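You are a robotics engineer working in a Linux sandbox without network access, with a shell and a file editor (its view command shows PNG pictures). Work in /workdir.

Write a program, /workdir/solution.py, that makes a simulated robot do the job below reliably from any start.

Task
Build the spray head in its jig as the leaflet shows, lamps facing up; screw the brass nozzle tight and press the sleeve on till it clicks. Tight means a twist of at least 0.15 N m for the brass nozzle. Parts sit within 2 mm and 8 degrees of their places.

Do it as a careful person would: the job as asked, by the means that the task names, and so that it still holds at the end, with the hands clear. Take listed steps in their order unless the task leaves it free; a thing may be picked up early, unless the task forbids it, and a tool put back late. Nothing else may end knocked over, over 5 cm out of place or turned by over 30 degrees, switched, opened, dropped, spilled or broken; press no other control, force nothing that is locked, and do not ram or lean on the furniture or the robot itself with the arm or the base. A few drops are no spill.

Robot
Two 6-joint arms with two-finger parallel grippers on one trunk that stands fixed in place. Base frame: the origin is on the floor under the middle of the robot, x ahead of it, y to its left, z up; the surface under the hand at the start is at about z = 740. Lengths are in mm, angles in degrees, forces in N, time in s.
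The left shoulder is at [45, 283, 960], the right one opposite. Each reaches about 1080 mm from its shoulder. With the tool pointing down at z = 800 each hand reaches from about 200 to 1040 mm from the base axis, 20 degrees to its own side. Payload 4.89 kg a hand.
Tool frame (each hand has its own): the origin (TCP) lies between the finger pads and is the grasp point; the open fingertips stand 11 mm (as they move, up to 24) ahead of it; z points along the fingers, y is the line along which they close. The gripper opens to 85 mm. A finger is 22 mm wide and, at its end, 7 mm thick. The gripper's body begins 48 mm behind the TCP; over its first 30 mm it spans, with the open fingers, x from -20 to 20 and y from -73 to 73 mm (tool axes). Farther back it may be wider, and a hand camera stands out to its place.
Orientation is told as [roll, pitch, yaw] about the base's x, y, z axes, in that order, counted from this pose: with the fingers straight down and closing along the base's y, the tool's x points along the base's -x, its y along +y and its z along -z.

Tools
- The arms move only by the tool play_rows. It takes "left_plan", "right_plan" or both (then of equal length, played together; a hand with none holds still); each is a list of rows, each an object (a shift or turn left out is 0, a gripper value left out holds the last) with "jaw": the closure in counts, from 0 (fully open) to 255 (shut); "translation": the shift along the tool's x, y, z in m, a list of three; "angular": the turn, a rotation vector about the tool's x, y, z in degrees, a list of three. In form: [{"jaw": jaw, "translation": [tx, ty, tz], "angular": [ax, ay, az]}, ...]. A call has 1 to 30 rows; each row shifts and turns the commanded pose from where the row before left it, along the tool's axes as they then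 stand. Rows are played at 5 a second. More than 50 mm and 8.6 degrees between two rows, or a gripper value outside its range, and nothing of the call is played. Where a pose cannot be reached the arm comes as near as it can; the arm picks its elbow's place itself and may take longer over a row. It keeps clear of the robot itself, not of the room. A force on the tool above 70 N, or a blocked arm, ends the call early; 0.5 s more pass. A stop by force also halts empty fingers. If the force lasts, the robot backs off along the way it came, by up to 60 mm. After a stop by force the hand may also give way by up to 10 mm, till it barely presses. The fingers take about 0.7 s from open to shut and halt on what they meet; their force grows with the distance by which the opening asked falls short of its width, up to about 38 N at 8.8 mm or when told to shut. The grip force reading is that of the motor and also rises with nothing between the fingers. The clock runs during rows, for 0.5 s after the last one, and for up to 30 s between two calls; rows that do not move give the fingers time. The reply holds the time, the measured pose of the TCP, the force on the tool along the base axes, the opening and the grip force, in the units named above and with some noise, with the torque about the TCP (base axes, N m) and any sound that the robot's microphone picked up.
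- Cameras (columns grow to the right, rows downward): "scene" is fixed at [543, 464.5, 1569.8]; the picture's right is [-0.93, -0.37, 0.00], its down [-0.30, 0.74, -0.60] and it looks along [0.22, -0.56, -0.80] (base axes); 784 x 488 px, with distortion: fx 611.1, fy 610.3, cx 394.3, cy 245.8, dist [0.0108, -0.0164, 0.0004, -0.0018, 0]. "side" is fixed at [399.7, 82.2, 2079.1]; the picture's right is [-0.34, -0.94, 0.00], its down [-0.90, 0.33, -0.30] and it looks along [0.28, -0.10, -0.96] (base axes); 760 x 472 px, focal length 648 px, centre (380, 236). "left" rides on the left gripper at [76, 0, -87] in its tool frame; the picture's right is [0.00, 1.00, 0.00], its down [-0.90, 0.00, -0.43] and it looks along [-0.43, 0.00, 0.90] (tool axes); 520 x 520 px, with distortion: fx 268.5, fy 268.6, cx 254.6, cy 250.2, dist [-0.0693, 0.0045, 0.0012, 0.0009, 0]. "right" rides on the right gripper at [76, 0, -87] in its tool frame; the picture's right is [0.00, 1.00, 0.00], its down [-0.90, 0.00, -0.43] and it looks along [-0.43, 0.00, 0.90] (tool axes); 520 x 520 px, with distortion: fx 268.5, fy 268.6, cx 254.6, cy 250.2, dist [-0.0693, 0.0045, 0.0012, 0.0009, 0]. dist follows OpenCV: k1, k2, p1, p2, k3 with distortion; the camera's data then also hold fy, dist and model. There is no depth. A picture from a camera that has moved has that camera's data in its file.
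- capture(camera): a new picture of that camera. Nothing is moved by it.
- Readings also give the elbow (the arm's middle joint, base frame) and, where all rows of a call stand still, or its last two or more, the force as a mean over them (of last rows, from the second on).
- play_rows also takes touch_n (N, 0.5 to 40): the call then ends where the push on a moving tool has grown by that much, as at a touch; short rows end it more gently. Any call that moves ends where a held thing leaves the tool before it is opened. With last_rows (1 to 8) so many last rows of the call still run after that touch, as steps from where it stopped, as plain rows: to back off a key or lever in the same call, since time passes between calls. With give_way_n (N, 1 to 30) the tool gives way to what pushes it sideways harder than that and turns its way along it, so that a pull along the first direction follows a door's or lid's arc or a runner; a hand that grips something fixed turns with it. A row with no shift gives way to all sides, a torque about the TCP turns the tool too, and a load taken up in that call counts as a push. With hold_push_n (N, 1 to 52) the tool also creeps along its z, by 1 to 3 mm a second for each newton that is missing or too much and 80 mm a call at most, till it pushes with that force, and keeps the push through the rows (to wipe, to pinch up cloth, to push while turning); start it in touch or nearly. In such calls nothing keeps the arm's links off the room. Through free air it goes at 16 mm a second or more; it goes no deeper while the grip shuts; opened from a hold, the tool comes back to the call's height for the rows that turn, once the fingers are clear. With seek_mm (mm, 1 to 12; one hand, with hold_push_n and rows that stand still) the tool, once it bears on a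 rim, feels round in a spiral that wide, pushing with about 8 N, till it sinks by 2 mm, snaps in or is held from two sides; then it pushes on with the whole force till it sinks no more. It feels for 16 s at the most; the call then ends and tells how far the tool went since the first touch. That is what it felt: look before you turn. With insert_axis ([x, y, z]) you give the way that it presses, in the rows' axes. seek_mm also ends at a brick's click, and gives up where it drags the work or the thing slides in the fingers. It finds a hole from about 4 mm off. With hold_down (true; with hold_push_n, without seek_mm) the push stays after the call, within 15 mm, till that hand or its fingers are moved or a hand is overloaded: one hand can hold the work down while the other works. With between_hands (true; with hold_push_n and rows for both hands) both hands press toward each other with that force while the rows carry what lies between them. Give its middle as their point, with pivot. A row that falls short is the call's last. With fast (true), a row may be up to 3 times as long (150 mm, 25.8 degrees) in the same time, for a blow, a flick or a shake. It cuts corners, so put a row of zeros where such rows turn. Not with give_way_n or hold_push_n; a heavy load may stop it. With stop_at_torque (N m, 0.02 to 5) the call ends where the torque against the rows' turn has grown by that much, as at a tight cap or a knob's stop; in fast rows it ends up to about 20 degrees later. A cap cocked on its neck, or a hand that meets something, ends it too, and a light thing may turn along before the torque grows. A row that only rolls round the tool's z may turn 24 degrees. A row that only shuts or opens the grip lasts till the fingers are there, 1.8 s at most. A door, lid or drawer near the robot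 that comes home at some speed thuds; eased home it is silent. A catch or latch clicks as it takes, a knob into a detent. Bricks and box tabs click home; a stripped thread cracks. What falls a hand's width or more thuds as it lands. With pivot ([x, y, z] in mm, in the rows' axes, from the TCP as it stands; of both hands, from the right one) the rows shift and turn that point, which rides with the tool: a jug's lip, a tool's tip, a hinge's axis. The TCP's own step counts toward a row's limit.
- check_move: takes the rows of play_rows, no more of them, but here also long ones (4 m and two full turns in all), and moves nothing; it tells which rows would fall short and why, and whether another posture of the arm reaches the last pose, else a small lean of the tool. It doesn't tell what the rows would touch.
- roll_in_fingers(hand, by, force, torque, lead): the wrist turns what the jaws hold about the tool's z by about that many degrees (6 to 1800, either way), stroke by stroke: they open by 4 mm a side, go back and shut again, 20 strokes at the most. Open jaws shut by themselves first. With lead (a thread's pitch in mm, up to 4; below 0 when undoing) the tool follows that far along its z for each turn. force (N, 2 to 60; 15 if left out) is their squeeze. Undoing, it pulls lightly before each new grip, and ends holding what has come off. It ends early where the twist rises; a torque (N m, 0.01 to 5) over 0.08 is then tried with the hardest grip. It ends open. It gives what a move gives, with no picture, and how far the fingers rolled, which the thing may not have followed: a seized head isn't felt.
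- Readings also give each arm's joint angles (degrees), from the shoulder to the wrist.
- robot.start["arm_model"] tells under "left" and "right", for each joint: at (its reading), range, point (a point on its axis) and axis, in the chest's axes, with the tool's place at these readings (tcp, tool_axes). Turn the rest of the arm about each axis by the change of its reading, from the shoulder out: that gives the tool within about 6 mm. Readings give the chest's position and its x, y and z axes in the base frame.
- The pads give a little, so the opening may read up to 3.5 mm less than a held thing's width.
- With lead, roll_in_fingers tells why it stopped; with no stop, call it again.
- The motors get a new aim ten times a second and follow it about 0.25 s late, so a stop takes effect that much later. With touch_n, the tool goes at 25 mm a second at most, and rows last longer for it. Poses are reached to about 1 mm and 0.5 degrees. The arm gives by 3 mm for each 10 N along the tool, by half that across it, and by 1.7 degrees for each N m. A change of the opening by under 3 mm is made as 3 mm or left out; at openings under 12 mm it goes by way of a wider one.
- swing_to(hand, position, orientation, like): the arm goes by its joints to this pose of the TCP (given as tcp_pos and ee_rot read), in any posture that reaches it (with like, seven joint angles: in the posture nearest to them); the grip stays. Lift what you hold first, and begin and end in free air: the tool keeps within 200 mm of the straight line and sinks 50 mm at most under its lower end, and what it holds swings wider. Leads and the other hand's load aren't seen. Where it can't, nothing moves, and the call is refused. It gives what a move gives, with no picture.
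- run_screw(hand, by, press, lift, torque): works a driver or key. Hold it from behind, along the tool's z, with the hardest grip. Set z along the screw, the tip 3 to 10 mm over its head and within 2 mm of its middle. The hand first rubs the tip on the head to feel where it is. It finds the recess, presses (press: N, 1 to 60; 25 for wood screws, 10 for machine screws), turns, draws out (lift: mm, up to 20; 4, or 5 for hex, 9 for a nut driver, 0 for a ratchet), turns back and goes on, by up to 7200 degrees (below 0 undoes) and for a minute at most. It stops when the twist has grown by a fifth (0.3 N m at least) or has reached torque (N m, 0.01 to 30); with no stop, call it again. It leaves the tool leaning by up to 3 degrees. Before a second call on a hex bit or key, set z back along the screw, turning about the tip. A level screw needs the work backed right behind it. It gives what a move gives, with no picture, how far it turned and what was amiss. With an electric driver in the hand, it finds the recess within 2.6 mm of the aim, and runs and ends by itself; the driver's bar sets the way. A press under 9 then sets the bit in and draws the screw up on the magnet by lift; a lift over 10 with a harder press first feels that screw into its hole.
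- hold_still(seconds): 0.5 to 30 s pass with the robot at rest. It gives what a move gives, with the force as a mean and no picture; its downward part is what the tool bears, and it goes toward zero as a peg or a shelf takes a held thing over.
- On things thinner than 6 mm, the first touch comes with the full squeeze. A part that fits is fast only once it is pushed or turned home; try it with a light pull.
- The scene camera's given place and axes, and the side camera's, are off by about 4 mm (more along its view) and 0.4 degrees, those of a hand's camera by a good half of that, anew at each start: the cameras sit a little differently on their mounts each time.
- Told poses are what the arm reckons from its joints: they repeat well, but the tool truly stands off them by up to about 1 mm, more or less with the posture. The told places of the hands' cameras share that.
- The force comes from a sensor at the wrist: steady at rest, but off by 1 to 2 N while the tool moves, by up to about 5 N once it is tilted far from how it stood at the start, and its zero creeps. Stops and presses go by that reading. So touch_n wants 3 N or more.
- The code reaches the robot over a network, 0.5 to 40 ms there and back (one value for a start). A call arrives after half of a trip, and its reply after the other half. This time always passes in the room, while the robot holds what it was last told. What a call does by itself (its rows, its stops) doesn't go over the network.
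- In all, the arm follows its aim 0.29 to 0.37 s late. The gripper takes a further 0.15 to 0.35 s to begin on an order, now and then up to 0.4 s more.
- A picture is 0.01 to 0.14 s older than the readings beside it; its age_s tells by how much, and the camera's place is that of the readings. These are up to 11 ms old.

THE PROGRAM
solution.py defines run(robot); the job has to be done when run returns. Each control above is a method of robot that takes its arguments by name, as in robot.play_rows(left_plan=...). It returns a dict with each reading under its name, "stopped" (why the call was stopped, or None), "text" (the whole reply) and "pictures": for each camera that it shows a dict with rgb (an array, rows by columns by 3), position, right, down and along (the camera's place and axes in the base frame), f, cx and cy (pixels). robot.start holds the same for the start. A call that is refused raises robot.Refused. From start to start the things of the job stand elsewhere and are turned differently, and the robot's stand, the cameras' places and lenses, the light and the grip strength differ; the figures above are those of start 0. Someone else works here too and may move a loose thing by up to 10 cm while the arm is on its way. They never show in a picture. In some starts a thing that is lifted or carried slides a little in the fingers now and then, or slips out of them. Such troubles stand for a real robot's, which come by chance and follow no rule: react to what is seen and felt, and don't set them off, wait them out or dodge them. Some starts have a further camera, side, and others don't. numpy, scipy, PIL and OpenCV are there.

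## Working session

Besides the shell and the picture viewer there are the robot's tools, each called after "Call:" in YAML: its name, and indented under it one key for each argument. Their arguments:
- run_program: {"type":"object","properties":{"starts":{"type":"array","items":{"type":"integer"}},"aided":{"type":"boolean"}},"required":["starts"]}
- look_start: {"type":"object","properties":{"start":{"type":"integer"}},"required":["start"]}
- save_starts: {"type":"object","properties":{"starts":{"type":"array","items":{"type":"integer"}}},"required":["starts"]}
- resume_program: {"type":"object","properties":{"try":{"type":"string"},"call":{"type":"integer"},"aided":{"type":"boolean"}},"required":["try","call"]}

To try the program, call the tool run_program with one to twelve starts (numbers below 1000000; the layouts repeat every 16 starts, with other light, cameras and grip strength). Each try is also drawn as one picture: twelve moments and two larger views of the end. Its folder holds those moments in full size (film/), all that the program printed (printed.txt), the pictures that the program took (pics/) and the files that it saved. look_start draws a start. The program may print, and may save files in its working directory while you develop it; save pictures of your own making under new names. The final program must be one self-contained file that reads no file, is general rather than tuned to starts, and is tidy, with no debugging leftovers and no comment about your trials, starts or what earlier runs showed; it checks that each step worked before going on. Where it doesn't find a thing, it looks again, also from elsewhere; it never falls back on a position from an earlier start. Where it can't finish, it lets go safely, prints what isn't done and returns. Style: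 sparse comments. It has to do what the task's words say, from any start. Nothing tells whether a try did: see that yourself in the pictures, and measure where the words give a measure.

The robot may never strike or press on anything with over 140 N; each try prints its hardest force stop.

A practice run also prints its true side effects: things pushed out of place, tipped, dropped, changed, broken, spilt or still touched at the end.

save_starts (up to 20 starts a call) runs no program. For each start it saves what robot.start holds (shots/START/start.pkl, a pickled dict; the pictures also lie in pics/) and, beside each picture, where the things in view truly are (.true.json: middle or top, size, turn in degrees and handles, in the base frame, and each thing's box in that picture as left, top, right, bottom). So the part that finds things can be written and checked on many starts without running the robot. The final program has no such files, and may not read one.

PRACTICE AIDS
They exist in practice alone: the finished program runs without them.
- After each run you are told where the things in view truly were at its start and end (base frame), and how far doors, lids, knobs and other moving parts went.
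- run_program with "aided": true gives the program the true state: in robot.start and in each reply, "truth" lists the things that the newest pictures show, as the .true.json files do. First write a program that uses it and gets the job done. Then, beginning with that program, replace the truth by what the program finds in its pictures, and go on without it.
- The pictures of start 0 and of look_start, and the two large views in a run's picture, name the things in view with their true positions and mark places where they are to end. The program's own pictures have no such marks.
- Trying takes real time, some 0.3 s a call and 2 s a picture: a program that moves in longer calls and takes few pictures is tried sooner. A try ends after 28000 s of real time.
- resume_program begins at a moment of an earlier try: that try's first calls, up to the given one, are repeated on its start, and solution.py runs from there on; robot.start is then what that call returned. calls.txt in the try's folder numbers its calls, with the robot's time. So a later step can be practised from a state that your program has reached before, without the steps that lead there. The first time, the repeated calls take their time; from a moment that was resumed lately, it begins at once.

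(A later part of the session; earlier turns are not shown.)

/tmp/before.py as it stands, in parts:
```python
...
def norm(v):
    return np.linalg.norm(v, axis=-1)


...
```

View /workdir/runs/022_start60/film.png

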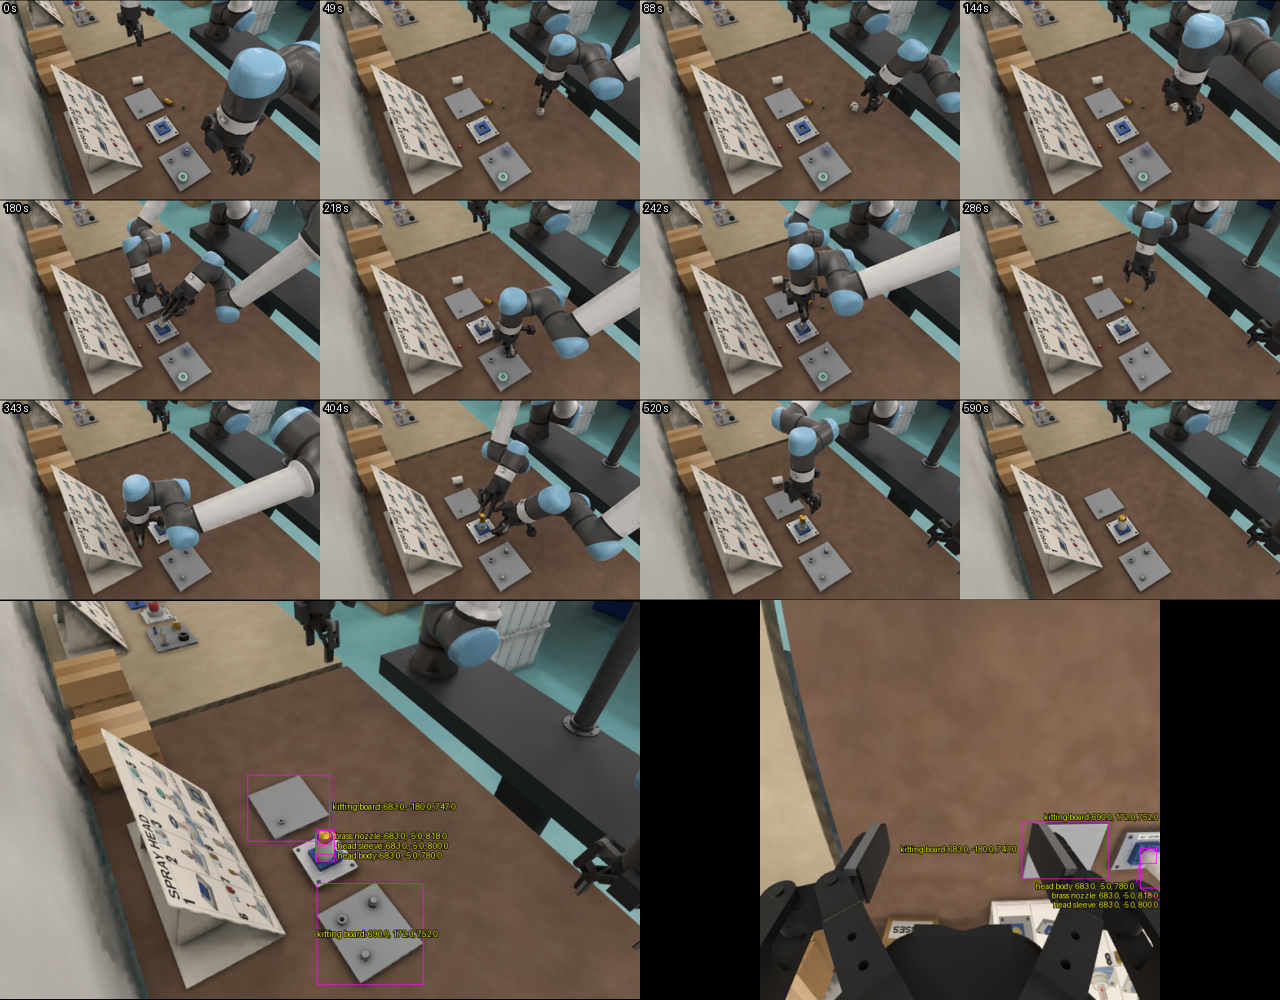

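```bash
cd /workdir; ls runs/022_start60 runs/022_start60/film; ls runs/022_start60/pics | wc -l; head -c 1500 runs/022_start60/calls.txt; grep -n -i "stop\|thud\|heard" runs/022_start60/calls.txt | cut -c1-260 | head -40
```

```text
runs/022_start60:
calls.txt
film
film.png
pics
printed.txt
solution.py

runs/022_start60/film:
00_0s.png
01_49s.png
02_88s.png
03_144s.png
04_180s.png
05_218s.png
06_242s.png
07_286s.png
08_343s.png
09_404s.png
10_520s.png
11_590s.png
182
1 2.5 s play_rows
2 2.5 s capture
3 2.7 s capture
4 4.9 s play_rows
5 4.9 s capture
6 5.0 s capture
7 34.5 s play_rows
8 36.8 s play_rows
9 36.8 s capture
10 38.4 s play_rows
11 38.5 s capture
12 48.5 s play_rows
13 48.5 s capture
14 51.1 s play_rows
15 52.6 s play_rows
16 54.1 s play_rows
17 55.8 s play_rows
18 57.3 s play_rows
19 59.3 s play_rows
20 59.3 s capture
21 60.9 s play_rows
22 60.9 s capture
23 88.3 s play_rows
24 88.3 s capture
25 90.0 s play_rows
26 90.0 s capture
27 100.4 s play_rows
28 102.1 s play_rows
29 103.6 s play_rows
30 109.1 s play_rows
31 109.2 s capture
32 109.2 s capture
33 111.4 s play_rows
34 111.4 s capture
35 111.5 s capture
36 143.6 s play_rows
37 146.0 s play_rows
38 146.0 s capture
39 147.6 s play_rows
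40 147.6 s capture
41 159.2 s play_rows
42 161.1 s play_rows
43 161.1 s capture
44 164.5 s play_rows
45 166.2 s play_rows
46 167.7 s play_rows
47 173.9 s play_rows
48 175.6 s play_rows
49 179.8 s play_rows
50 180.9 s play_rows
51 181.0 s capture
52 181.2 s capture
53 185.0 s play_rows
54 185.0 s capture
55 185.3 s capture
56 189.2 s play_rows
57 193.2 s play_rows
58 194.7 s play_rows
59 196.4 s play_rows
60 196.4 s capture
61 196.7 s capture
62 201.4 s play_rows
63 203.3 s play_rows
64 203.3 s capture
65 204.9 s play_rows
66 205.0 s capture
67 215.6 s play_rows
68 215.6 s capture
69 218.3 s play_rows
70 220.0 s play_rows
71 221.5 s play_rows
72 223.5 s play_rows
73 226.8 s play_rows
74 226.8 s capture
75 227.2 s capture
76 229.9 s play_rows
77 
```

Call:
run_program:
  starts: [64,65,66,67,68,69,70,71]
  aided: false

```text
start 64: the program ran to its end; ended at 480 s after 188 calls; force stops 0; side effects: none; picture: runs/023_start64/film.png
truly, at the start (base frame, mm): head body middle [729.0, -52.0, 768.0], turned 79.0 degrees; lamp ring middle [761.0, 179.0, 760.0], turned -99.0 degrees; lens ring middle [844.0, 245.0, 756.0], turned -99.0 degrees; strainer middle [778.0, 76.0, 752.0], turned 70.0 degrees; swirl core middle [810.0, -115.0, 746.0], turned 82.0 degrees; brass nozzle middle [698.0, 75.0, 751.0], turned 128.0 degrees; head sleeve middle [630.0, -372.0, 759.0], turned -121.0 degrees; kitting board middle [708.0, -173.0, 747.0], turned -87.0 degrees; kitting board middle [802.0, 211.0, 752.0], turned -99.0 degrees
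truly, at the end (base frame, mm): head body middle [833.0, -5.0, 780.0], turned 90.0 degrees; lamp ring middle [834.0, -5.0, 786.0], turned -91.0 degrees; lens ring middle [834.0, -5.0, 792.0], turned -119.0 degrees; strainer middle [833.0, -4.0, 805.0], turned 59.0 degrees; swirl core middle [833.0, -4.0, 821.0], turned -3.0 degrees; brass nozzle middle [833.0, -5.0, 818.0], turned 148.0 degrees; head sleeve middle [833.0, -5.0, 800.0], turned -104.0 degrees; kitting board middle [708.0, -173.0, 747.0], turned -87.0 degrees; kitting board middle [803.0, 211.0, 752.0], turned -99.0 degrees
The spray head is built.

start 65: the program ran to its end; ended at 460 s after 189 calls; force stops 0; side effects: none; picture: runs/023_start65/film.png
truly, at the start (base frame, mm): head body middle [719.0, 101.0, 768.0], turned -167.0 degrees; lamp ring middle [783.0, 275.0, 760.0], turned -115.0 degrees; lens ring middle [881.0, 315.0, 756.0], turned -115.0 degrees; strainer middle [710.0, 289.0, 752.0], turned -88.0 degrees; swirl core middle [914.0, 127.0, 749.0], turned 108.0 degrees; brass nozzle middle [853.0, -160.0, 759.0], turned -82.0 degrees; head sleeve middle [682.0, 9.0, 759.0], turned 14.0 degrees; kitting board middle [832.0, 294.0, 752.0], turned -115.0 degrees; kitting board middle [837.0, -93.0, 747.0], turned -86.0 degrees
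truly, at the end (base frame, mm): head body middle [833.0, 95.0, 780.0], turned -180.0 degrees; lamp ring middle [833.0, 94.0, 786.0], turned -135.0 degrees; lens ring middle [833.0, 94.0, 792.0], turned -132.0 degrees; strainer middle [834.0, 94.0, 805.0], turned -106.0 degrees; swirl core middle [834.0, 94.0, 821.0], turned 99.0 degrees; brass nozzle middle [833.0, 95.0, 818.0], turned -170.0 degrees; head sleeve middle [833.0, 95.0, 800.0], turned -157.0 degrees; kitting board middle [832.0, 294.0, 752.0], turned -115.0 degrees
The spray head is built.

start 66: the program ran to its end; ended at 485 s after 190 calls; force stops 0; side effects: none; picture: runs/023_start66/film.png
truly, at the start (base frame, mm): head body middle [798.0, 128.0, 768.0], turned 174.0 degrees; lamp ring middle [618.0, 241.0, 760.0], turned -67.0 degrees; lens ring middle [654.0, 341.0, 756.0], turned -67.0 degrees; strainer middle [620.0, 379.0, 746.0], turned -149.0 degrees; swirl core middle [852.0, -61.0, 749.0], turned -27.0 degrees; brass nozzle middle [679.0, 6.0, 755.0], turned 137.0 degrees; head sleeve middle [585.0, 76.0, 759.0], turned 150.0 degrees; kitting board middle [680.0, -83.0, 747.0], turned -82.0 degrees; kitting board middle [637.0, 290.0, 752.0], turned -67.0 degrees
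truly, at the end (base frame, mm): head body middle [733.0, 95.0, 780.0], turned 180.0 degrees; lamp ring middle [733.0, 95.0, 786.0], turned -90.0 degrees; lens ring middle [734.0, 95.0, 792.0], turned -90.0 degrees; strainer middle [733.0, 94.0, 805.0], turned 147.0 degrees; swirl core middle [734.0, 94.0, 821.0], turned -20.0 degrees; brass nozzle middle [733.0, 95.0, 818.0], turned -171.0 degrees; head sleeve middle [733.0, 95.0, 800.0], turned 167.0 degrees; kitting board middle [637.0, 290.0, 752.0], turned -67.0 degrees; kitting board middle [680.0, -83.0, 747.0], turned -82.0 degrees
The spray head is built.

start 67: the program ran to its end; ended at 467 s after 188 calls; force stops 0; side effects: none; picture: runs/023_start67/film.png
truly, at the start (base frame, mm): head body middle [839.0, 128.0, 768.0], turned 63.0 degrees; lamp ring middle [681.0, 158.0, 760.0], turned -85.0 degrees; lens ring middle [747.0, 242.0, 756.0], turned -85.0 degrees; strainer middle [676.0, 42.0, 752.0], turned 111.0 degrees; swirl core middle [870.0, 6.0, 749.0], turned -90.0 degrees; brass nozzle middle [797.0, -304.0, 751.0], turned -53.0 degrees; head sleeve middle [626.0, -86.0, 763.0], turned 132.0 degrees; kitting board middle [714.0, 199.0, 752.0], turned -85.0 degrees; kitting board middle [702.0, -149.0, 747.0], turned -103.0 degrees
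truly, at the end (base frame, mm): head body middle [783.0, -5.0, 780.0], turned 91.0 degrees; lamp ring middle [783.0, -5.0, 786.0], turned -89.0 degrees; lens ring middle [783.0, -5.0, 792.0], turned -102.0 degrees; brass nozzle middle [783.0, -5.0, 818.0], turned -175.0 degrees; head sleeve middle [783.0, -5.0, 800.0], turned -163.0 degrees; kitting board middle [714.0, 199.0, 752.0], turned -85.0 degrees; kitting board middle [702.0, -149.0, 747.0], turned -103.0 degrees
The spray head is built.

start 68: the program ran to its end; ended at 483 s after 189 calls; force stops 0; side effects: none; picture: runs/023_start68/film.png
truly, at the start (base frame, mm): head body middle [933.0, 100.0, 768.0], turned -85.0 degrees; lamp ring middle [758.0, 211.0, 760.0], turned -70.0 degrees; lens ring middle [798.0, 309.0, 756.0], turned -70.0 degrees; strainer middle [934.0, 149.0, 752.0], turned 97.0 degrees; swirl core middle [756.0, -130.0, 757.0], turned 105.0 degrees; brass nozzle middle [883.0, -162.0, 759.0], turned 125.0 degrees; head sleeve middle [711.0, 8.0, 759.0], turned -157.0 degrees; kitting board middle [779.0, 259.0, 752.0], turned -70.0 degrees; kitting board middle [816.0, -151.0, 747.0], turned -75.0 degrees
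truly, at the end (base frame, mm): head body middle [833.0, 45.0, 780.0], turned -90.0 degrees; lamp ring middle [833.0, 45.0, 786.0], turned -91.0 degrees; lens ring middle [834.0, 45.0, 792.0], turned -87.0 degrees; strainer middle [834.0, 45.0, 805.0], turned 89.0 degrees; swirl core middle [834.0, 45.0, 821.0], turned 122.0 degrees; brass nozzle middle [833.0, 45.0, 818.0], turned -173.0 degrees; head sleeve middle [833.0, 45.0, 800.0], turned -154.0 degrees; kitting board middle [779.0, 259.0, 752.0], turned -70.0 degrees
The spray head is built.

start 69: the program ran to its end; ended at 477 s after 188 calls; force stops 0; side effects: none; picture: runs/023_start69/film.png
truly, at the start (base frame, mm): head body middle [827.0, 38.0, 768.0], turned 98.0 degrees; lamp ring middle [708.0, 206.0, 760.0], turned -95.0 degrees; lens ring middle [786.0, 278.0, 756.0], turned -95.0 degrees; strainer middle [847.0, 324.0, 752.0], turned 122.0 degrees; swirl core middle [580.0, 84.0, 749.0], turned -12.0 degrees; brass nozzle middle [608.0, -112.0, 751.0], turned 0.0 degrees; head sleeve middle [774.0, -216.0, 767.0], turned -96.0 degrees; kitting board middle [761.0, -143.0, 747.0], turned -106.0 degrees; kitting board middle [747.0, 241.0, 752.0], turned -95.0 degrees
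truly, at the end (base frame, mm): head body middle [733.0, 44.0, 780.0], turned 90.0 degrees; lamp ring middle [733.0, 44.0, 786.0], turned -90.0 degrees; lens ring middle [733.0, 44.0, 792.0], turned -108.0 degrees; strainer middle [734.0, 44.0, 805.0], turned 102.0 degrees; swirl core middle [733.0, 44.0, 821.0], turned -5.0 degrees; brass nozzle middle [733.0, 44.0, 818.0], turned -170.0 degrees; head sleeve middle [733.0, 44.0, 800.0], turned -155.0 degrees; kitting board middle [747.0, 241.0, 752.0], turned -95.0 degrees
The spray head is built.

start 70: the program ran to its end; ended at 475 s after 187 calls; force stops 0; side effects: none; picture: runs/023_start70/film.png
truly, at the start (base frame, mm): head body middle [829.0, -26.0, 768.0], turned 25.0 degrees; lamp ring middle [711.0, 58.0, 760.0], turned -90.0 degrees; lens ring middle [784.0, 136.0, 756.0], turned -90.0 degrees; strainer middle [677.0, -49.0, 752.0], turned 77.0 degrees; swirl core middle [676.0, -227.0, 749.0], turned 10.0 degrees; brass nozzle middle [669.0, -129.0, 751.0], turned -137.0 degrees; head sleeve middle [810.0, -421.0, 759.0], turned -111.0 degrees; kitting board middle [748.0, 96.0, 752.0], turned -90.0 degrees; kitting board middle [783.0, -280.0, 747.0], turned -90.0 degrees
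truly, at the end (base frame, mm): head body middle [783.0, -105.0, 780.0], turned 0.0 degrees; lamp ring middle [783.0, -104.0, 786.0], turned -91.0 degrees; lens ring middle [783.0, -104.0, 792.0], turned -104.0 degrees; strainer middle [784.0, -104.0, 805.0], turned 67.0 degrees; swirl core middle [784.0, -104.0, 821.0], turned 11.0 degrees; brass nozzle middle [783.0, -105.0, 818.0], turned -179.0 degrees; head sleeve middle [783.0, -105.0, 800.0], turned -146.0 degrees; kitting board middle [783.0, -280.0, 747.0], turned -90.0 degrees
The spray head is built.

start 71: the program ran to its end; ended at 510 s after 192 calls; force stops 0; side effects: none; picture: runs/023_start71/film.png
truly, at the start (base frame, mm): head body middle [698.0, 435.0, 768.0], turned -137.0 degrees; lamp ring middle [611.0, 195.0, 760.0], turned -77.0 degrees; lens ring middle [664.0, 287.0, 756.0], turned -77.0 degrees; strainer middle [601.0, -43.0, 752.0], turned -26.0 degrees; swirl core middle [823.0, 293.0, 749.0], turned 133.0 degrees; brass nozzle middle [627.0, 96.0, 751.0], turned 86.0 degrees; head sleeve middle [611.0, -180.0, 759.0], turned 50.0 degrees; kitting board middle [733.0, -80.0, 747.0], turned -90.0 degrees; kitting board middle [638.0, 240.0, 752.0], turned -77.0 degrees; leaflet middle [961.0, 9.0, 873.0], turned -85.0 degrees
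truly, at the end (base frame, mm): head body middle [733.0, 95.0, 780.0], turned 180.0 degrees; lamp ring middle [733.0, 94.0, 786.0], turned -90.0 degrees; lens ring middle [733.0, 95.0, 792.0], turned -92.0 degrees; strainer middle [733.0, 95.0, 805.0], turned -24.0 degrees; swirl core middle [733.0, 95.0, 821.0], turned 117.0 degrees; brass nozzle middle [733.0, 95.0, 818.0], turned 172.0 degrees; head sleeve middle [733.0, 95.0, 800.0], turned -155.0 degrees; kitting board middle [638.0, 240.0, 752.0], turned -77.0 degrees
The spray head is built.
```

```bash
cd /workdir; ls runs/022_start60/pics | head -50 | tr '\n' ' '; echo; cat runs/022_start60/pics/$(ls runs/022_start60/pics | grep json | head -1); echo; for r in 022_start57 022_start60 022_start63 023_start67; do ls runs/$r/pics | grep -c png; grep -n "roll_in" runs/$r/calls.txt; done; cat dev/mont.py | head -30
```

```text
000_left.json 000_left.png 000_right.json 000_right.png 000_scene.json 000_scene.png 000_side.json 000_side.png 002_left.json 002_left.png 003_right.json 003_right.png 005_left.json 005_left.png 006_right.json 006_right.png 011_left.json 011_left.png 013_left.json 013_left.png 016_left.json 016_left.png 025_left.json 025_left.png 027_left.json 027_left.png 030_left.json 030_left.png 032_left.json 032_left.png 039_left.json 039_left.png 040_right.json 040_right.png 042_left.json 042_left.png 043_right.json 043_right.png 047_left.json 047_left.png 049_left.json 049_left.png 053_left.json 053_left.png 063_left.json 063_left.png 064_right.json 064_right.png 066_left.json 066_left.png 
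{"position": [612.2, 293.4, 1108.1], "right": [0.0003, 1.0, 0.0007], "down": [0.9024, -0.0006, 0.4309], "along": [0.4309, 0.0005, -0.9024], "f": 268.5, "cx": 254.6, "cy": 250.2, "fy": 268.6, "dist": [-0.0693, 0.0045, 0.0012, 0.0009, 0], "model": "radial", "age_s": 0.07}
83
161:161 395.9 s roll_in_fingers
162:162 419.9 s roll_in_fingers
91
185:185 493.0 s roll_in_fingers
186:186 516.6 s roll_in_fingers
83
166:166 396.3 s roll_in_fingers
167:167 419.4 s roll_in_fingers
78
150:150 366.1 s roll_in_fingers
151:151 391.0 s roll_in_fingers
import sys
from PIL import Image, ImageDraw
# usage: mont.py out cols scale [crop=l,t,r,b] [rot=180] files...
out, cols, scale = sys.argv[1], int(sys.argv[2]), float(sys.argv[3])
args = sys.argv[4:]; crop=None; rot=0
while '=' in args[0]:
    k,v=args.pop(0).split('=')
    if k=='crop': crop=tuple(map(int,v.split(',')))
    if k=='rot': rot=int(v)
ims=[]
for f in args:
    im=Image.open(f).convert('RGB')
    if crop: im=im.crop(crop)
    if rot: im=im.rotate(rot)
    im=im.resize((int(im.width*scale),int(im.height*scale)),Image.LANCZOS)
    ImageDraw.Draw(im).text((3,3),'/'.join(f.split('/')[-3::2]),fill=(255,255,0))
    ims.append(im)
w=max(i.width for i in ims);h=max(i.height for i in ims)
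W=Image.new('RGB',(w*cols,h*((len(ims)+cols-1)//cols)))
for k,im in enumerate(ims): W.paste(im,((k%cols)*w,(k//cols)*h))
W.save(out)
```

```bash
cd /workdir; cat > /tmp/chk.py <<'EOF'
import json,glob,numpy as np,cv2,sys
from PIL import Image,ImageDraw
runs={'022_start57':(783,-5),'022_start60':(683,-5),'022_start63':(733,95),'023_start67':(783,-5)}
rows=[]
for r,(x,y) in runs.items():
    fs=sorted(glob.glob(f'runs/{r}/pics/*.json'))
    tiles=[]
    for f in fs:
        c=json.load(open(f))
        if 'scene' in f or 'side' in f: continue
        R=np.array([c['right'],c['down'],c['along']]); q=R@(np.array([x,y,818.])-c['position'])
        if q[2]<20 or np.linalg.norm(q)>240 or c['along'][2]<-0.75: continue
        p=cv2.projectPoints(q[None],np.zeros(3),np.zeros(3),np.array([[c['f'],0,c['cx']],[0,c['fy'],c['cy']],[0,0,1.]]),np.array(c['dist'],float))[0].ravel()
        if not(60<p[0]<460 and 60<p[1]<460) or c['position'][2]>905: continue
        im=Image.open(f[:-5]+'.png').convert('RGB').crop((int(p[0]-45),int(p[1]-65),int(p[0]+45),int(p[1]+65))).rotate(180).resize((135,195),Image.LANCZOS)
        ImageDraw.Draw(im).text((2,2),r[-2:]+' '+f.split('/')[-1][:5],fill=(255,255,0)); tiles.append(im)
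    rows.append(tiles[-17:-3])
W=Image.new('RGB',(135*14,195*4))
for j,t in enumerate(rows):
    for i,im in enumerate(t): W.paste(im,(135*i,195*j))
W.save('dev/hidden_check.png'); print([len(t) for t in rows])
for n in ['011_left','013_left','016_left','025_left','027_left','030_left','032_left','039_left']:
    c=json.load(open(f'runs/022_start60/pics/{n}.json')); print(n,c['position'],c['along'])
EOF
python3 /tmp/chk.py; python3 dev/mont.py dev/s60.png 4 0.8 $(for n in 011 013 016 025 027 030 032 039; do echo runs/022_start60/pics/${n}_left.png; done)
```

```text
[14, 14, 14, 14]
011_left [343.2, 162.2, 911.3] [0.6086, -0.3693, -0.7023]
013_left [281.3, 59.5, 912.1] [0.6102, -0.3671, -0.702]
016_left [374.7, 113.3, 921.5] [0.2353, -0.3685, -0.8994]
025_left [444.5, 136.4, 910.7] [0.6316, -0.3266, -0.7032]
027_left [388.9, 29.6, 911.7] [0.6317, -0.3258, -0.7033]
030_left [350.4, 126.7, 909.9] [0.5859, -0.4135, -0.6969]
032_left [281.3, 29.2, 910.7] [0.5849, -0.4116, -0.6989]
039_left [755.2, 215.0, 1089.2] [0.4345, 0.0066, -0.9007]
```

View /workdir/dev/hidden_check.png

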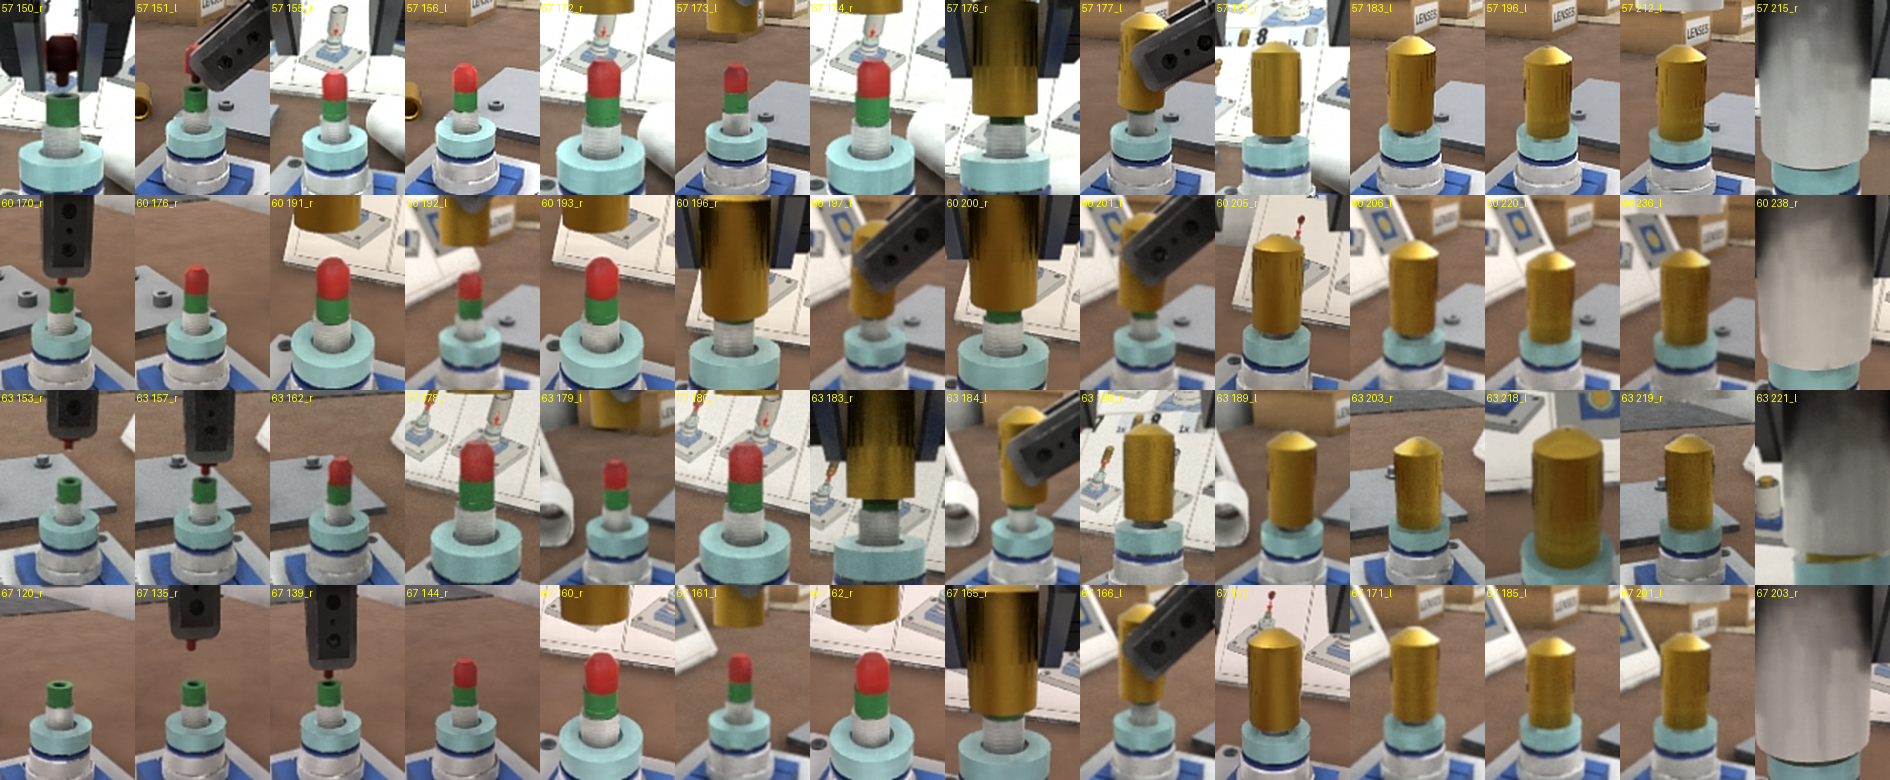

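View /workdir/dev/s60.png

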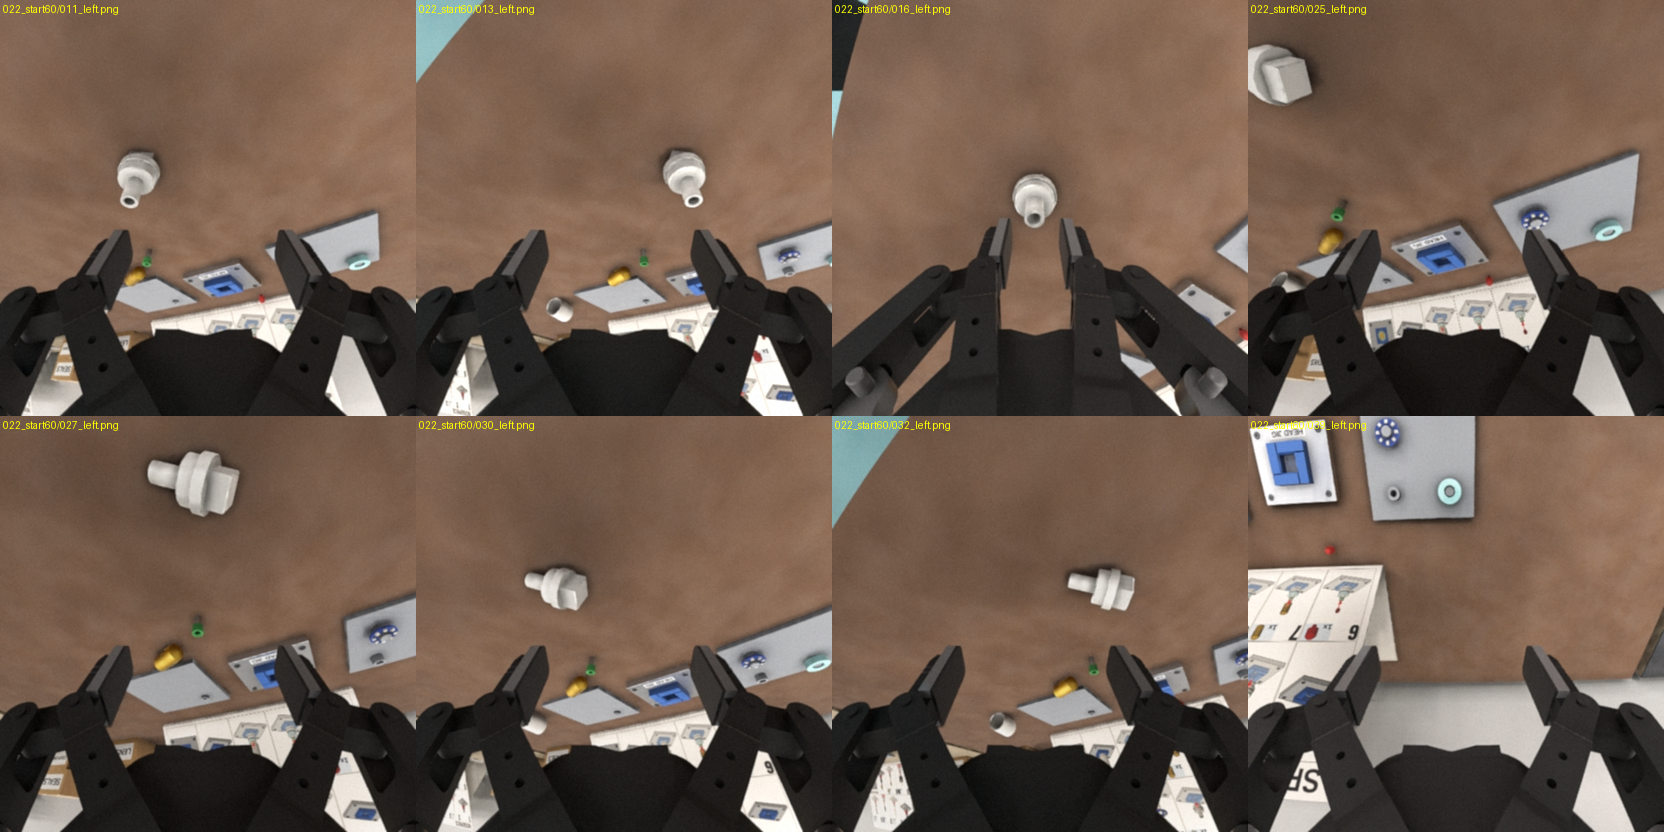

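```bash
cd /workdir; cmp solution.py dev/final_v1.py && cat > solution.py <<'EOF'
def run(robot):
    print(robot.start.get("stopped")); print(robot.start.get("text"))
EOF
```

```text
(no output)
```

Call:
resume_program:
  try: "runs/022_start60"
  call: 28

```text
start 60: the program ran to its end; ended at 102 s after 0 calls; force stops 0; side effects: none; picture: runs/024_start60/film.png
truly, at the start (base frame, mm): head body middle [415.0, 47.0, 768.0], turned 143.0 degrees; lamp ring middle [655.0, 134.0, 760.0], turned -89.0 degrees; lens ring middle [725.0, 213.0, 756.0], turned -89.0 degrees; strainer middle [542.0, -58.0, 752.0], turned 159.0 degrees; swirl core middle [803.0, 24.0, 749.0], turned -172.0 degrees; brass nozzle middle [581.0, -123.0, 751.0], turned -178.0 degrees; head sleeve middle [647.0, -322.0, 759.0], turned -102.0 degrees; kitting board middle [683.0, -180.0, 747.0], turned -90.0 degrees; kitting board middle [690.0, 172.0, 752.0], turned -89.0 degrees; leaflet middle [928.0, -105.0, 873.0], turned -89.0 degrees; sleeves carton middle [973.0, -502.0, 845.0], turned -92.0 degrees; lenses carton middle [973.0, -508.0, 775.0], turned -90.0 degrees
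truly, at the end (base frame, mm): head body middle [414.0, 7.0, 756.0], turned 143.0 degrees; lamp ring middle [655.0, 134.0, 760.0], turned -89.0 degrees; lens ring middle [725.0, 213.0, 756.0], turned -89.0 degrees; strainer middle [542.0, -58.0, 752.0], turned 159.0 degrees; swirl core middle [803.0, 24.0, 749.0], turned -172.0 degrees; brass nozzle middle [581.0, -123.0, 751.0], turned -178.0 degrees; head sleeve middle [647.0, -322.0, 759.0], turned -102.0 degrees; kitting board middle [683.0, -180.0, 747.0], turned -90.0 degrees; kitting board middle [690.0, 172.0, 752.0], turned -89.0 degrees
None
t: 102.1
left_tcp_pos: [363.2, -39.8, 873.0]
left_ee_rot: [6.8, 62.1, -119.4]
left_contact_force: [-2.5, 1.2, 0.7]
left_wrist_torque: [-0.07, -0.23, -0.35]
left_opening: 29.6
left_grip_force: 0.1
left_joint angles: [62.8, 37.6, 0.0, 91.6, 89.7, 143.0, -40.5]
left_elbow: [172.0, 186.2, 1297.0]
right_tcp_pos: [469.8, -399.9, 980.3]
right_ee_rot: [0.0, 0.0, 0.0]
right_contact_force: [0.6, 0.1, -0.1]
right_wrist_torque: [0.0, 0.08, -0.01]
right_opening: 85.1
right_grip_force: 0.0
right_joint angles: [-16.3, -9.7, 0.0, 123.3, 113.6, 90.0, -16.2]
right_elbow: [-7.0, -392.9, 1379.1]
left joints allow a turn about the tool's z of: [130.0, -210.0]
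chest position: [-0.0, -0.1, 959.8]
chest axes: [[1.0, 0.0, 0.0], [0.0, 1.0, 0.0], [0.0, 0.0, 1.0]]
```

```bash
cd /workdir; cp dev/final_v1.py solution.py; md5sum solution.py
```

```text
49be2da72983fc7bf39d8af8dbac74b3  solution.py
```

Call:
run_program:
  starts: [1001,20418,33307,47124,58213,61990,140007,250744,377769,481002,655563,999996]
  aided: false

```text
start 1001: the simulator could not run this start; take another

start 20418: the program ran to its end; ended at 627 s after 191 calls; force stops 0; side effects: none; picture: runs/025_start20418/film.png
truly, at the start (base frame, mm): head body middle [798.0, 128.0, 768.0], turned 174.0 degrees; lamp ring middle [618.0, 241.0, 760.0], turned -67.0 degrees; lens ring middle [654.0, 341.0, 756.0], turned -67.0 degrees; strainer middle [620.0, 379.0, 746.0], turned -149.0 degrees; swirl core middle [852.0, -61.0, 749.0], turned -27.0 degrees; brass nozzle middle [679.0, 6.0, 755.0], turned 137.0 degrees; head sleeve middle [585.0, 76.0, 759.0], turned 150.0 degrees; kitting board middle [680.0, -83.0, 747.0], turned -82.0 degrees; kitting board middle [637.0, 290.0, 752.0], turned -67.0 degrees
truly, at the end (base frame, mm): head body middle [733.0, 95.0, 780.0], turned -180.0 degrees; lamp ring middle [733.0, 95.0, 786.0], turned -46.0 degrees; lens ring middle [733.0, 95.0, 792.0], turned -88.0 degrees; strainer middle [733.0, 94.0, 805.0], turned 110.0 degrees; swirl core middle [733.0, 94.0, 821.0], turned -12.0 degrees; brass nozzle middle [733.0, 95.0, 818.0], turned -172.0 degrees; head sleeve middle [733.0, 95.0, 800.0], turned 159.0 degrees; kitting board middle [637.0, 290.0, 752.0], turned -67.0 degrees; kitting board middle [680.0, -83.0, 747.0], turned -82.0 degrees
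The spray head is built.

start 33307: the program ran to its end; ended at 695 s after 228 calls; force stops 0; side effects: none; picture: runs/025_start33307/film.png
truly, at the start (base frame, mm): head body middle [969.0, 186.0, 768.0], turned 115.0 degrees; lamp ring middle [762.0, 95.0, 760.0], turned -105.0 degrees; lens ring middle [851.0, 152.0, 756.0], turned -105.0 degrees; strainer middle [943.0, -82.0, 752.0], turned 98.0 degrees; swirl core middle [785.0, -300.0, 757.0], turned -64.0 degrees; brass nozzle middle [914.0, -125.0, 751.0], turned 67.0 degrees; head sleeve middle [675.0, -191.0, 759.0], turned -62.0 degrees; kitting board middle [806.0, 122.0, 752.0], turned -105.0 degrees; kitting board middle [844.0, -254.0, 747.0], turned -98.0 degrees
truly, at the end (base frame, mm): head body middle [833.0, -55.0, 780.0], turned 90.0 degrees; lamp ring middle [833.0, -55.0, 786.0], turned -135.0 degrees; lens ring middle [833.0, -55.0, 792.0], turned -120.0 degrees; strainer middle [833.0, -55.0, 805.0], turned 102.0 degrees; swirl core middle [832.0, -55.0, 821.0], turned -50.0 degrees; brass nozzle middle [833.0, -55.0, 818.0], turned -168.0 degrees; head sleeve middle [833.0, -55.0, 800.0], turned -162.0 degrees
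Setback: the swirl core is no longer where it was.
The spray head is built.

start 47124: the simulator could not run this start; take another

start 58213: the program ran to its end; ended at 723 s after 238 calls; force stops 0; side effects: none; picture: runs/025_start58213/film.png
truly, at the start (base frame, mm): head body middle [827.0, 38.0, 768.0], turned 98.0 degrees; lamp ring middle [708.0, 206.0, 760.0], turned -95.0 degrees; lens ring middle [786.0, 278.0, 756.0], turned -95.0 degrees; strainer middle [847.0, 324.0, 752.0], turned 122.0 degrees; swirl core middle [580.0, 84.0, 749.0], turned -12.0 degrees; brass nozzle middle [608.0, -112.0, 751.0], turned 0.0 degrees; head sleeve middle [774.0, -216.0, 767.0], turned -96.0 degrees; kitting board middle [747.0, 241.0, 752.0], turned -95.0 degrees; kitting board middle [761.0, -143.0, 747.0], turned -106.0 degrees
truly, at the end (base frame, mm): head body middle [733.0, 45.0, 780.0], turned 90.0 degrees; lamp ring middle [734.0, 45.0, 786.0], turned -94.0 degrees; lens ring middle [734.0, 45.0, 792.0], turned -98.0 degrees; strainer middle [733.0, 45.0, 805.0], turned 96.0 degrees; swirl core middle [734.0, 45.0, 821.0], turned -4.0 degrees; brass nozzle middle [733.0, 45.0, 818.0], turned -95.0 degrees; head sleeve middle [733.0, 45.0, 800.0], turned -147.0 degrees; kitting board middle [747.0, 241.0, 752.0], turned -95.0 degrees
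Setback: a part slipped out of the fingers.
Setback: a part slipped out of the fingers.
Setback: a part slipped out of the fingers.
The spray head is built.

start 61990: the program ran to its end; ended at 586 s after 187 calls; force stops 0; side effects: none; picture: runs/025_start61990/film.png
truly, at the start (base frame, mm): head body middle [829.0, -26.0, 768.0], turned 25.0 degrees; lamp ring middle [711.0, 58.0, 760.0], turned -90.0 degrees; lens ring middle [784.0, 136.0, 756.0], turned -90.0 degrees; strainer middle [677.0, -49.0, 752.0], turned 77.0 degrees; swirl core middle [676.0, -227.0, 749.0], turned 10.0 degrees; brass nozzle middle [669.0, -129.0, 751.0], turned -137.0 degrees; head sleeve middle [810.0, -421.0, 759.0], turned -111.0 degrees; kitting board middle [783.0, -280.0, 747.0], turned -90.0 degrees; kitting board middle [748.0, 96.0, 752.0], turned -90.0 degrees; leaflet middle [990.0, -220.0, 873.0], turned -95.0 degrees
truly, at the end (base frame, mm): head body middle [783.0, -105.0, 780.0], turned 1.0 degrees; lamp ring middle [783.0, -105.0, 786.0], turned -89.0 degrees; lens ring middle [783.0, -105.0, 792.0], turned -109.0 degrees; strainer middle [783.0, -105.0, 805.0], turned 69.0 degrees; swirl core middle [783.0, -105.0, 821.0], turned 21.0 degrees; brass nozzle middle [783.0, -105.0, 818.0], turned 179.0 degrees; head sleeve middle [783.0, -105.0, 800.0], turned -142.0 degrees; kitting board middle [783.0, -280.0, 747.0], turned -90.0 degrees
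The spray head is built.

start 140007: the simulator could not run this start; take another

start 250744: the simulator could not run this start; take another

start 377769: the simulator could not run this start; take another

start 481002: the program ran to its end; ended at 945 s after 302 calls; force stops 0; side effects: none; picture: runs/025_start481002/film.png
truly, at the start (base frame, mm): head body middle [965.0, 156.0, 768.0], turned 137.0 degrees; lamp ring middle [679.0, 76.0, 760.0], turned -120.0 degrees; lens ring middle [780.0, 107.0, 756.0], turned -120.0 degrees; strainer middle [647.0, -221.0, 752.0], turned -143.0 degrees; swirl core middle [766.0, -185.0, 749.0], turned 13.0 degrees; brass nozzle middle [796.0, -298.0, 759.0], turned -58.0 degrees; head sleeve middle [637.0, -75.0, 759.0], turned 144.0 degrees; kitting board middle [782.0, -304.0, 747.0], turned -105.0 degrees; kitting board middle [729.0, 91.0, 752.0], turned -120.0 degrees
truly, at the end (base frame, mm): head body middle [783.0, -105.0, 780.0], turned 91.0 degrees; lamp ring middle [784.0, -105.0, 786.0], turned -90.0 degrees; lens ring middle [784.0, -105.0, 792.0], turned -131.0 degrees; strainer middle [783.0, -105.0, 805.0], turned -136.0 degrees; swirl core middle [784.0, -106.0, 821.0], turned 31.0 degrees; brass nozzle middle [783.0, -105.0, 818.0], turned -173.0 degrees; head sleeve middle [783.0, -105.0, 800.0], turned -162.0 degrees; kitting board middle [782.0, -304.0, 747.0], turned -105.0 degrees
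Setback: a part slipped out of the fingers.
Setback: the fingers did not get hold of the lamp ring.
Setback: the fingers did not get hold of the lamp ring.
The spray head is built.

start 655563: the simulator could not run this start; take another

start 999996: the simulator could not run this start; take another
```

```bash
cd /workdir; ls -d runs/025*; for d in runs/025*; do echo $d $(ls $d | tr '\n' ' ') $(wc -l < $d/calls.txt 2>/dev/null); done; free -m; df -h /workdir /tmp | cat; uptime; md5sum solution.py
```

```text
runs/025_start1001
runs/025_start140007
runs/025_start20418
runs/025_start250744
runs/025_start33307
runs/025_start377769
runs/025_start47124
runs/025_start481002
runs/025_start58213
runs/025_start61990
runs/025_start655563
runs/025_start999996
runs/025_start1001 pics printed.txt solution.py
runs/025_start140007 pics printed.txt solution.py
runs/025_start20418 calls.txt film film.png pics printed.txt solution.py 191
runs/025_start250744 pics printed.txt solution.py
runs/025_start33307 calls.txt film film.png pics printed.txt solution.py 228
runs/025_start377769 pics printed.txt solution.py
runs/025_start47124 pics printed.txt solution.py
runs/025_start481002 calls.txt film film.png pics printed.txt solution.py 302
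runs/025_start58213 calls.txt film film.png pics printed.txt solution.py 238
runs/025_start61990 calls.txt film film.png pics printed.txt solution.py 187
runs/025_start655563 pics printed.txt solution.py
runs/025_start999996 pics printed.txt solution.py
               total        used        free      shared  buff/cache   available
Mem:            3984         363        3586          13         266        3621
Swap:              0           0           0
Filesystem      Size  Used Avail Use% Mounted on
/dev/vda        252G  7.9G   74G  10% /
/dev/vda        252G  7.9G   74G  10% /
 07:15:16 up 11:48,  0 users,  load average: 0.15, 1.01, 6.15
49be2da72983fc7bf39d8af8dbac74b3  solution.pybash: runs/025_start1001/calls.txt: No such file or directory
bash: runs/025_start140007/calls.txt: No such file or directory
bash: runs/025_start250744/calls.txt: No such file or directory
bash: runs/025_start377769/calls.txt: No such file or directory
bash: runs/025_start47124/calls.txt: No such file or directory
bash: runs/025_start655563/calls.txt: No such file or directory
bash: runs/025_start999996/calls.txt: No such file or directory
```

View /workdir/runs/025_start481002/film.png

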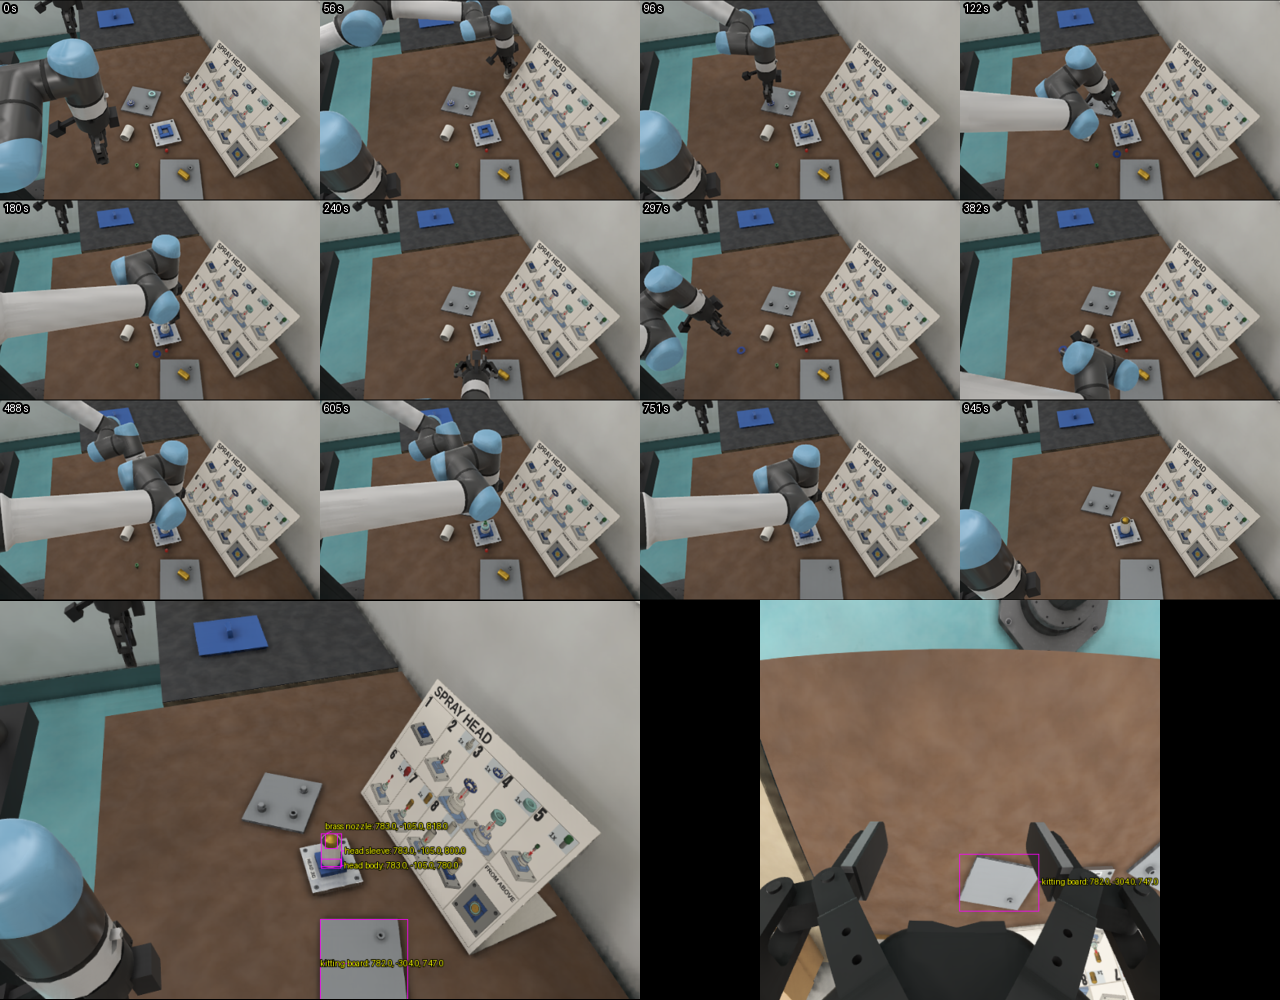

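```bash
cd /workdir; for s in 1001 47124 140007 250744 377769 655563 999996 20418 61990; do d=runs/025_start$s; echo $s pics=$(ls $d/pics | grep -c png) last=$(ls $d/pics | tail -1) first_t=$(stat -c %y $d/solution.py | cut -c12-19) last_t=$(stat -c %y $d/pics/$(ls $d/pics | tail -1) | cut -c12-19) printed="$(cat $d/printed.txt | head -3)"; done; dmesg 2>/dev/null | grep -i "oom\|killed" | tail -20
```

```text
1001 pics=42 last=111_right.png first_t=06:36:20 last_t=00:00:00 printed=
47124 pics=39 last=098_left.png first_t=06:37:04 last_t=00:00:00 printed=
140007 pics=44 last=113_left.png first_t=06:36:40 last_t=00:00:00 printed=
250744 pics=37 last=092_right.png first_t=06:37:03 last_t=00:00:00 printed=
377769 pics=39 last=100_left.png first_t=06:37:03 last_t=00:00:00 printed=
655563 pics=40 last=102_right.png first_t=06:36:41 last_t=00:00:00 printed=
999996 pics=37 last=094_right.png first_t=06:36:18 last_t=00:00:00 printed=
20418 pics=78 last=218_left.png first_t=06:36:43 last_t=00:00:00 printed=The spray head is built.
61990 pics=78 last=215_right.png first_t=06:36:16 last_t=00:00:00 printed=The spray head is built.
```

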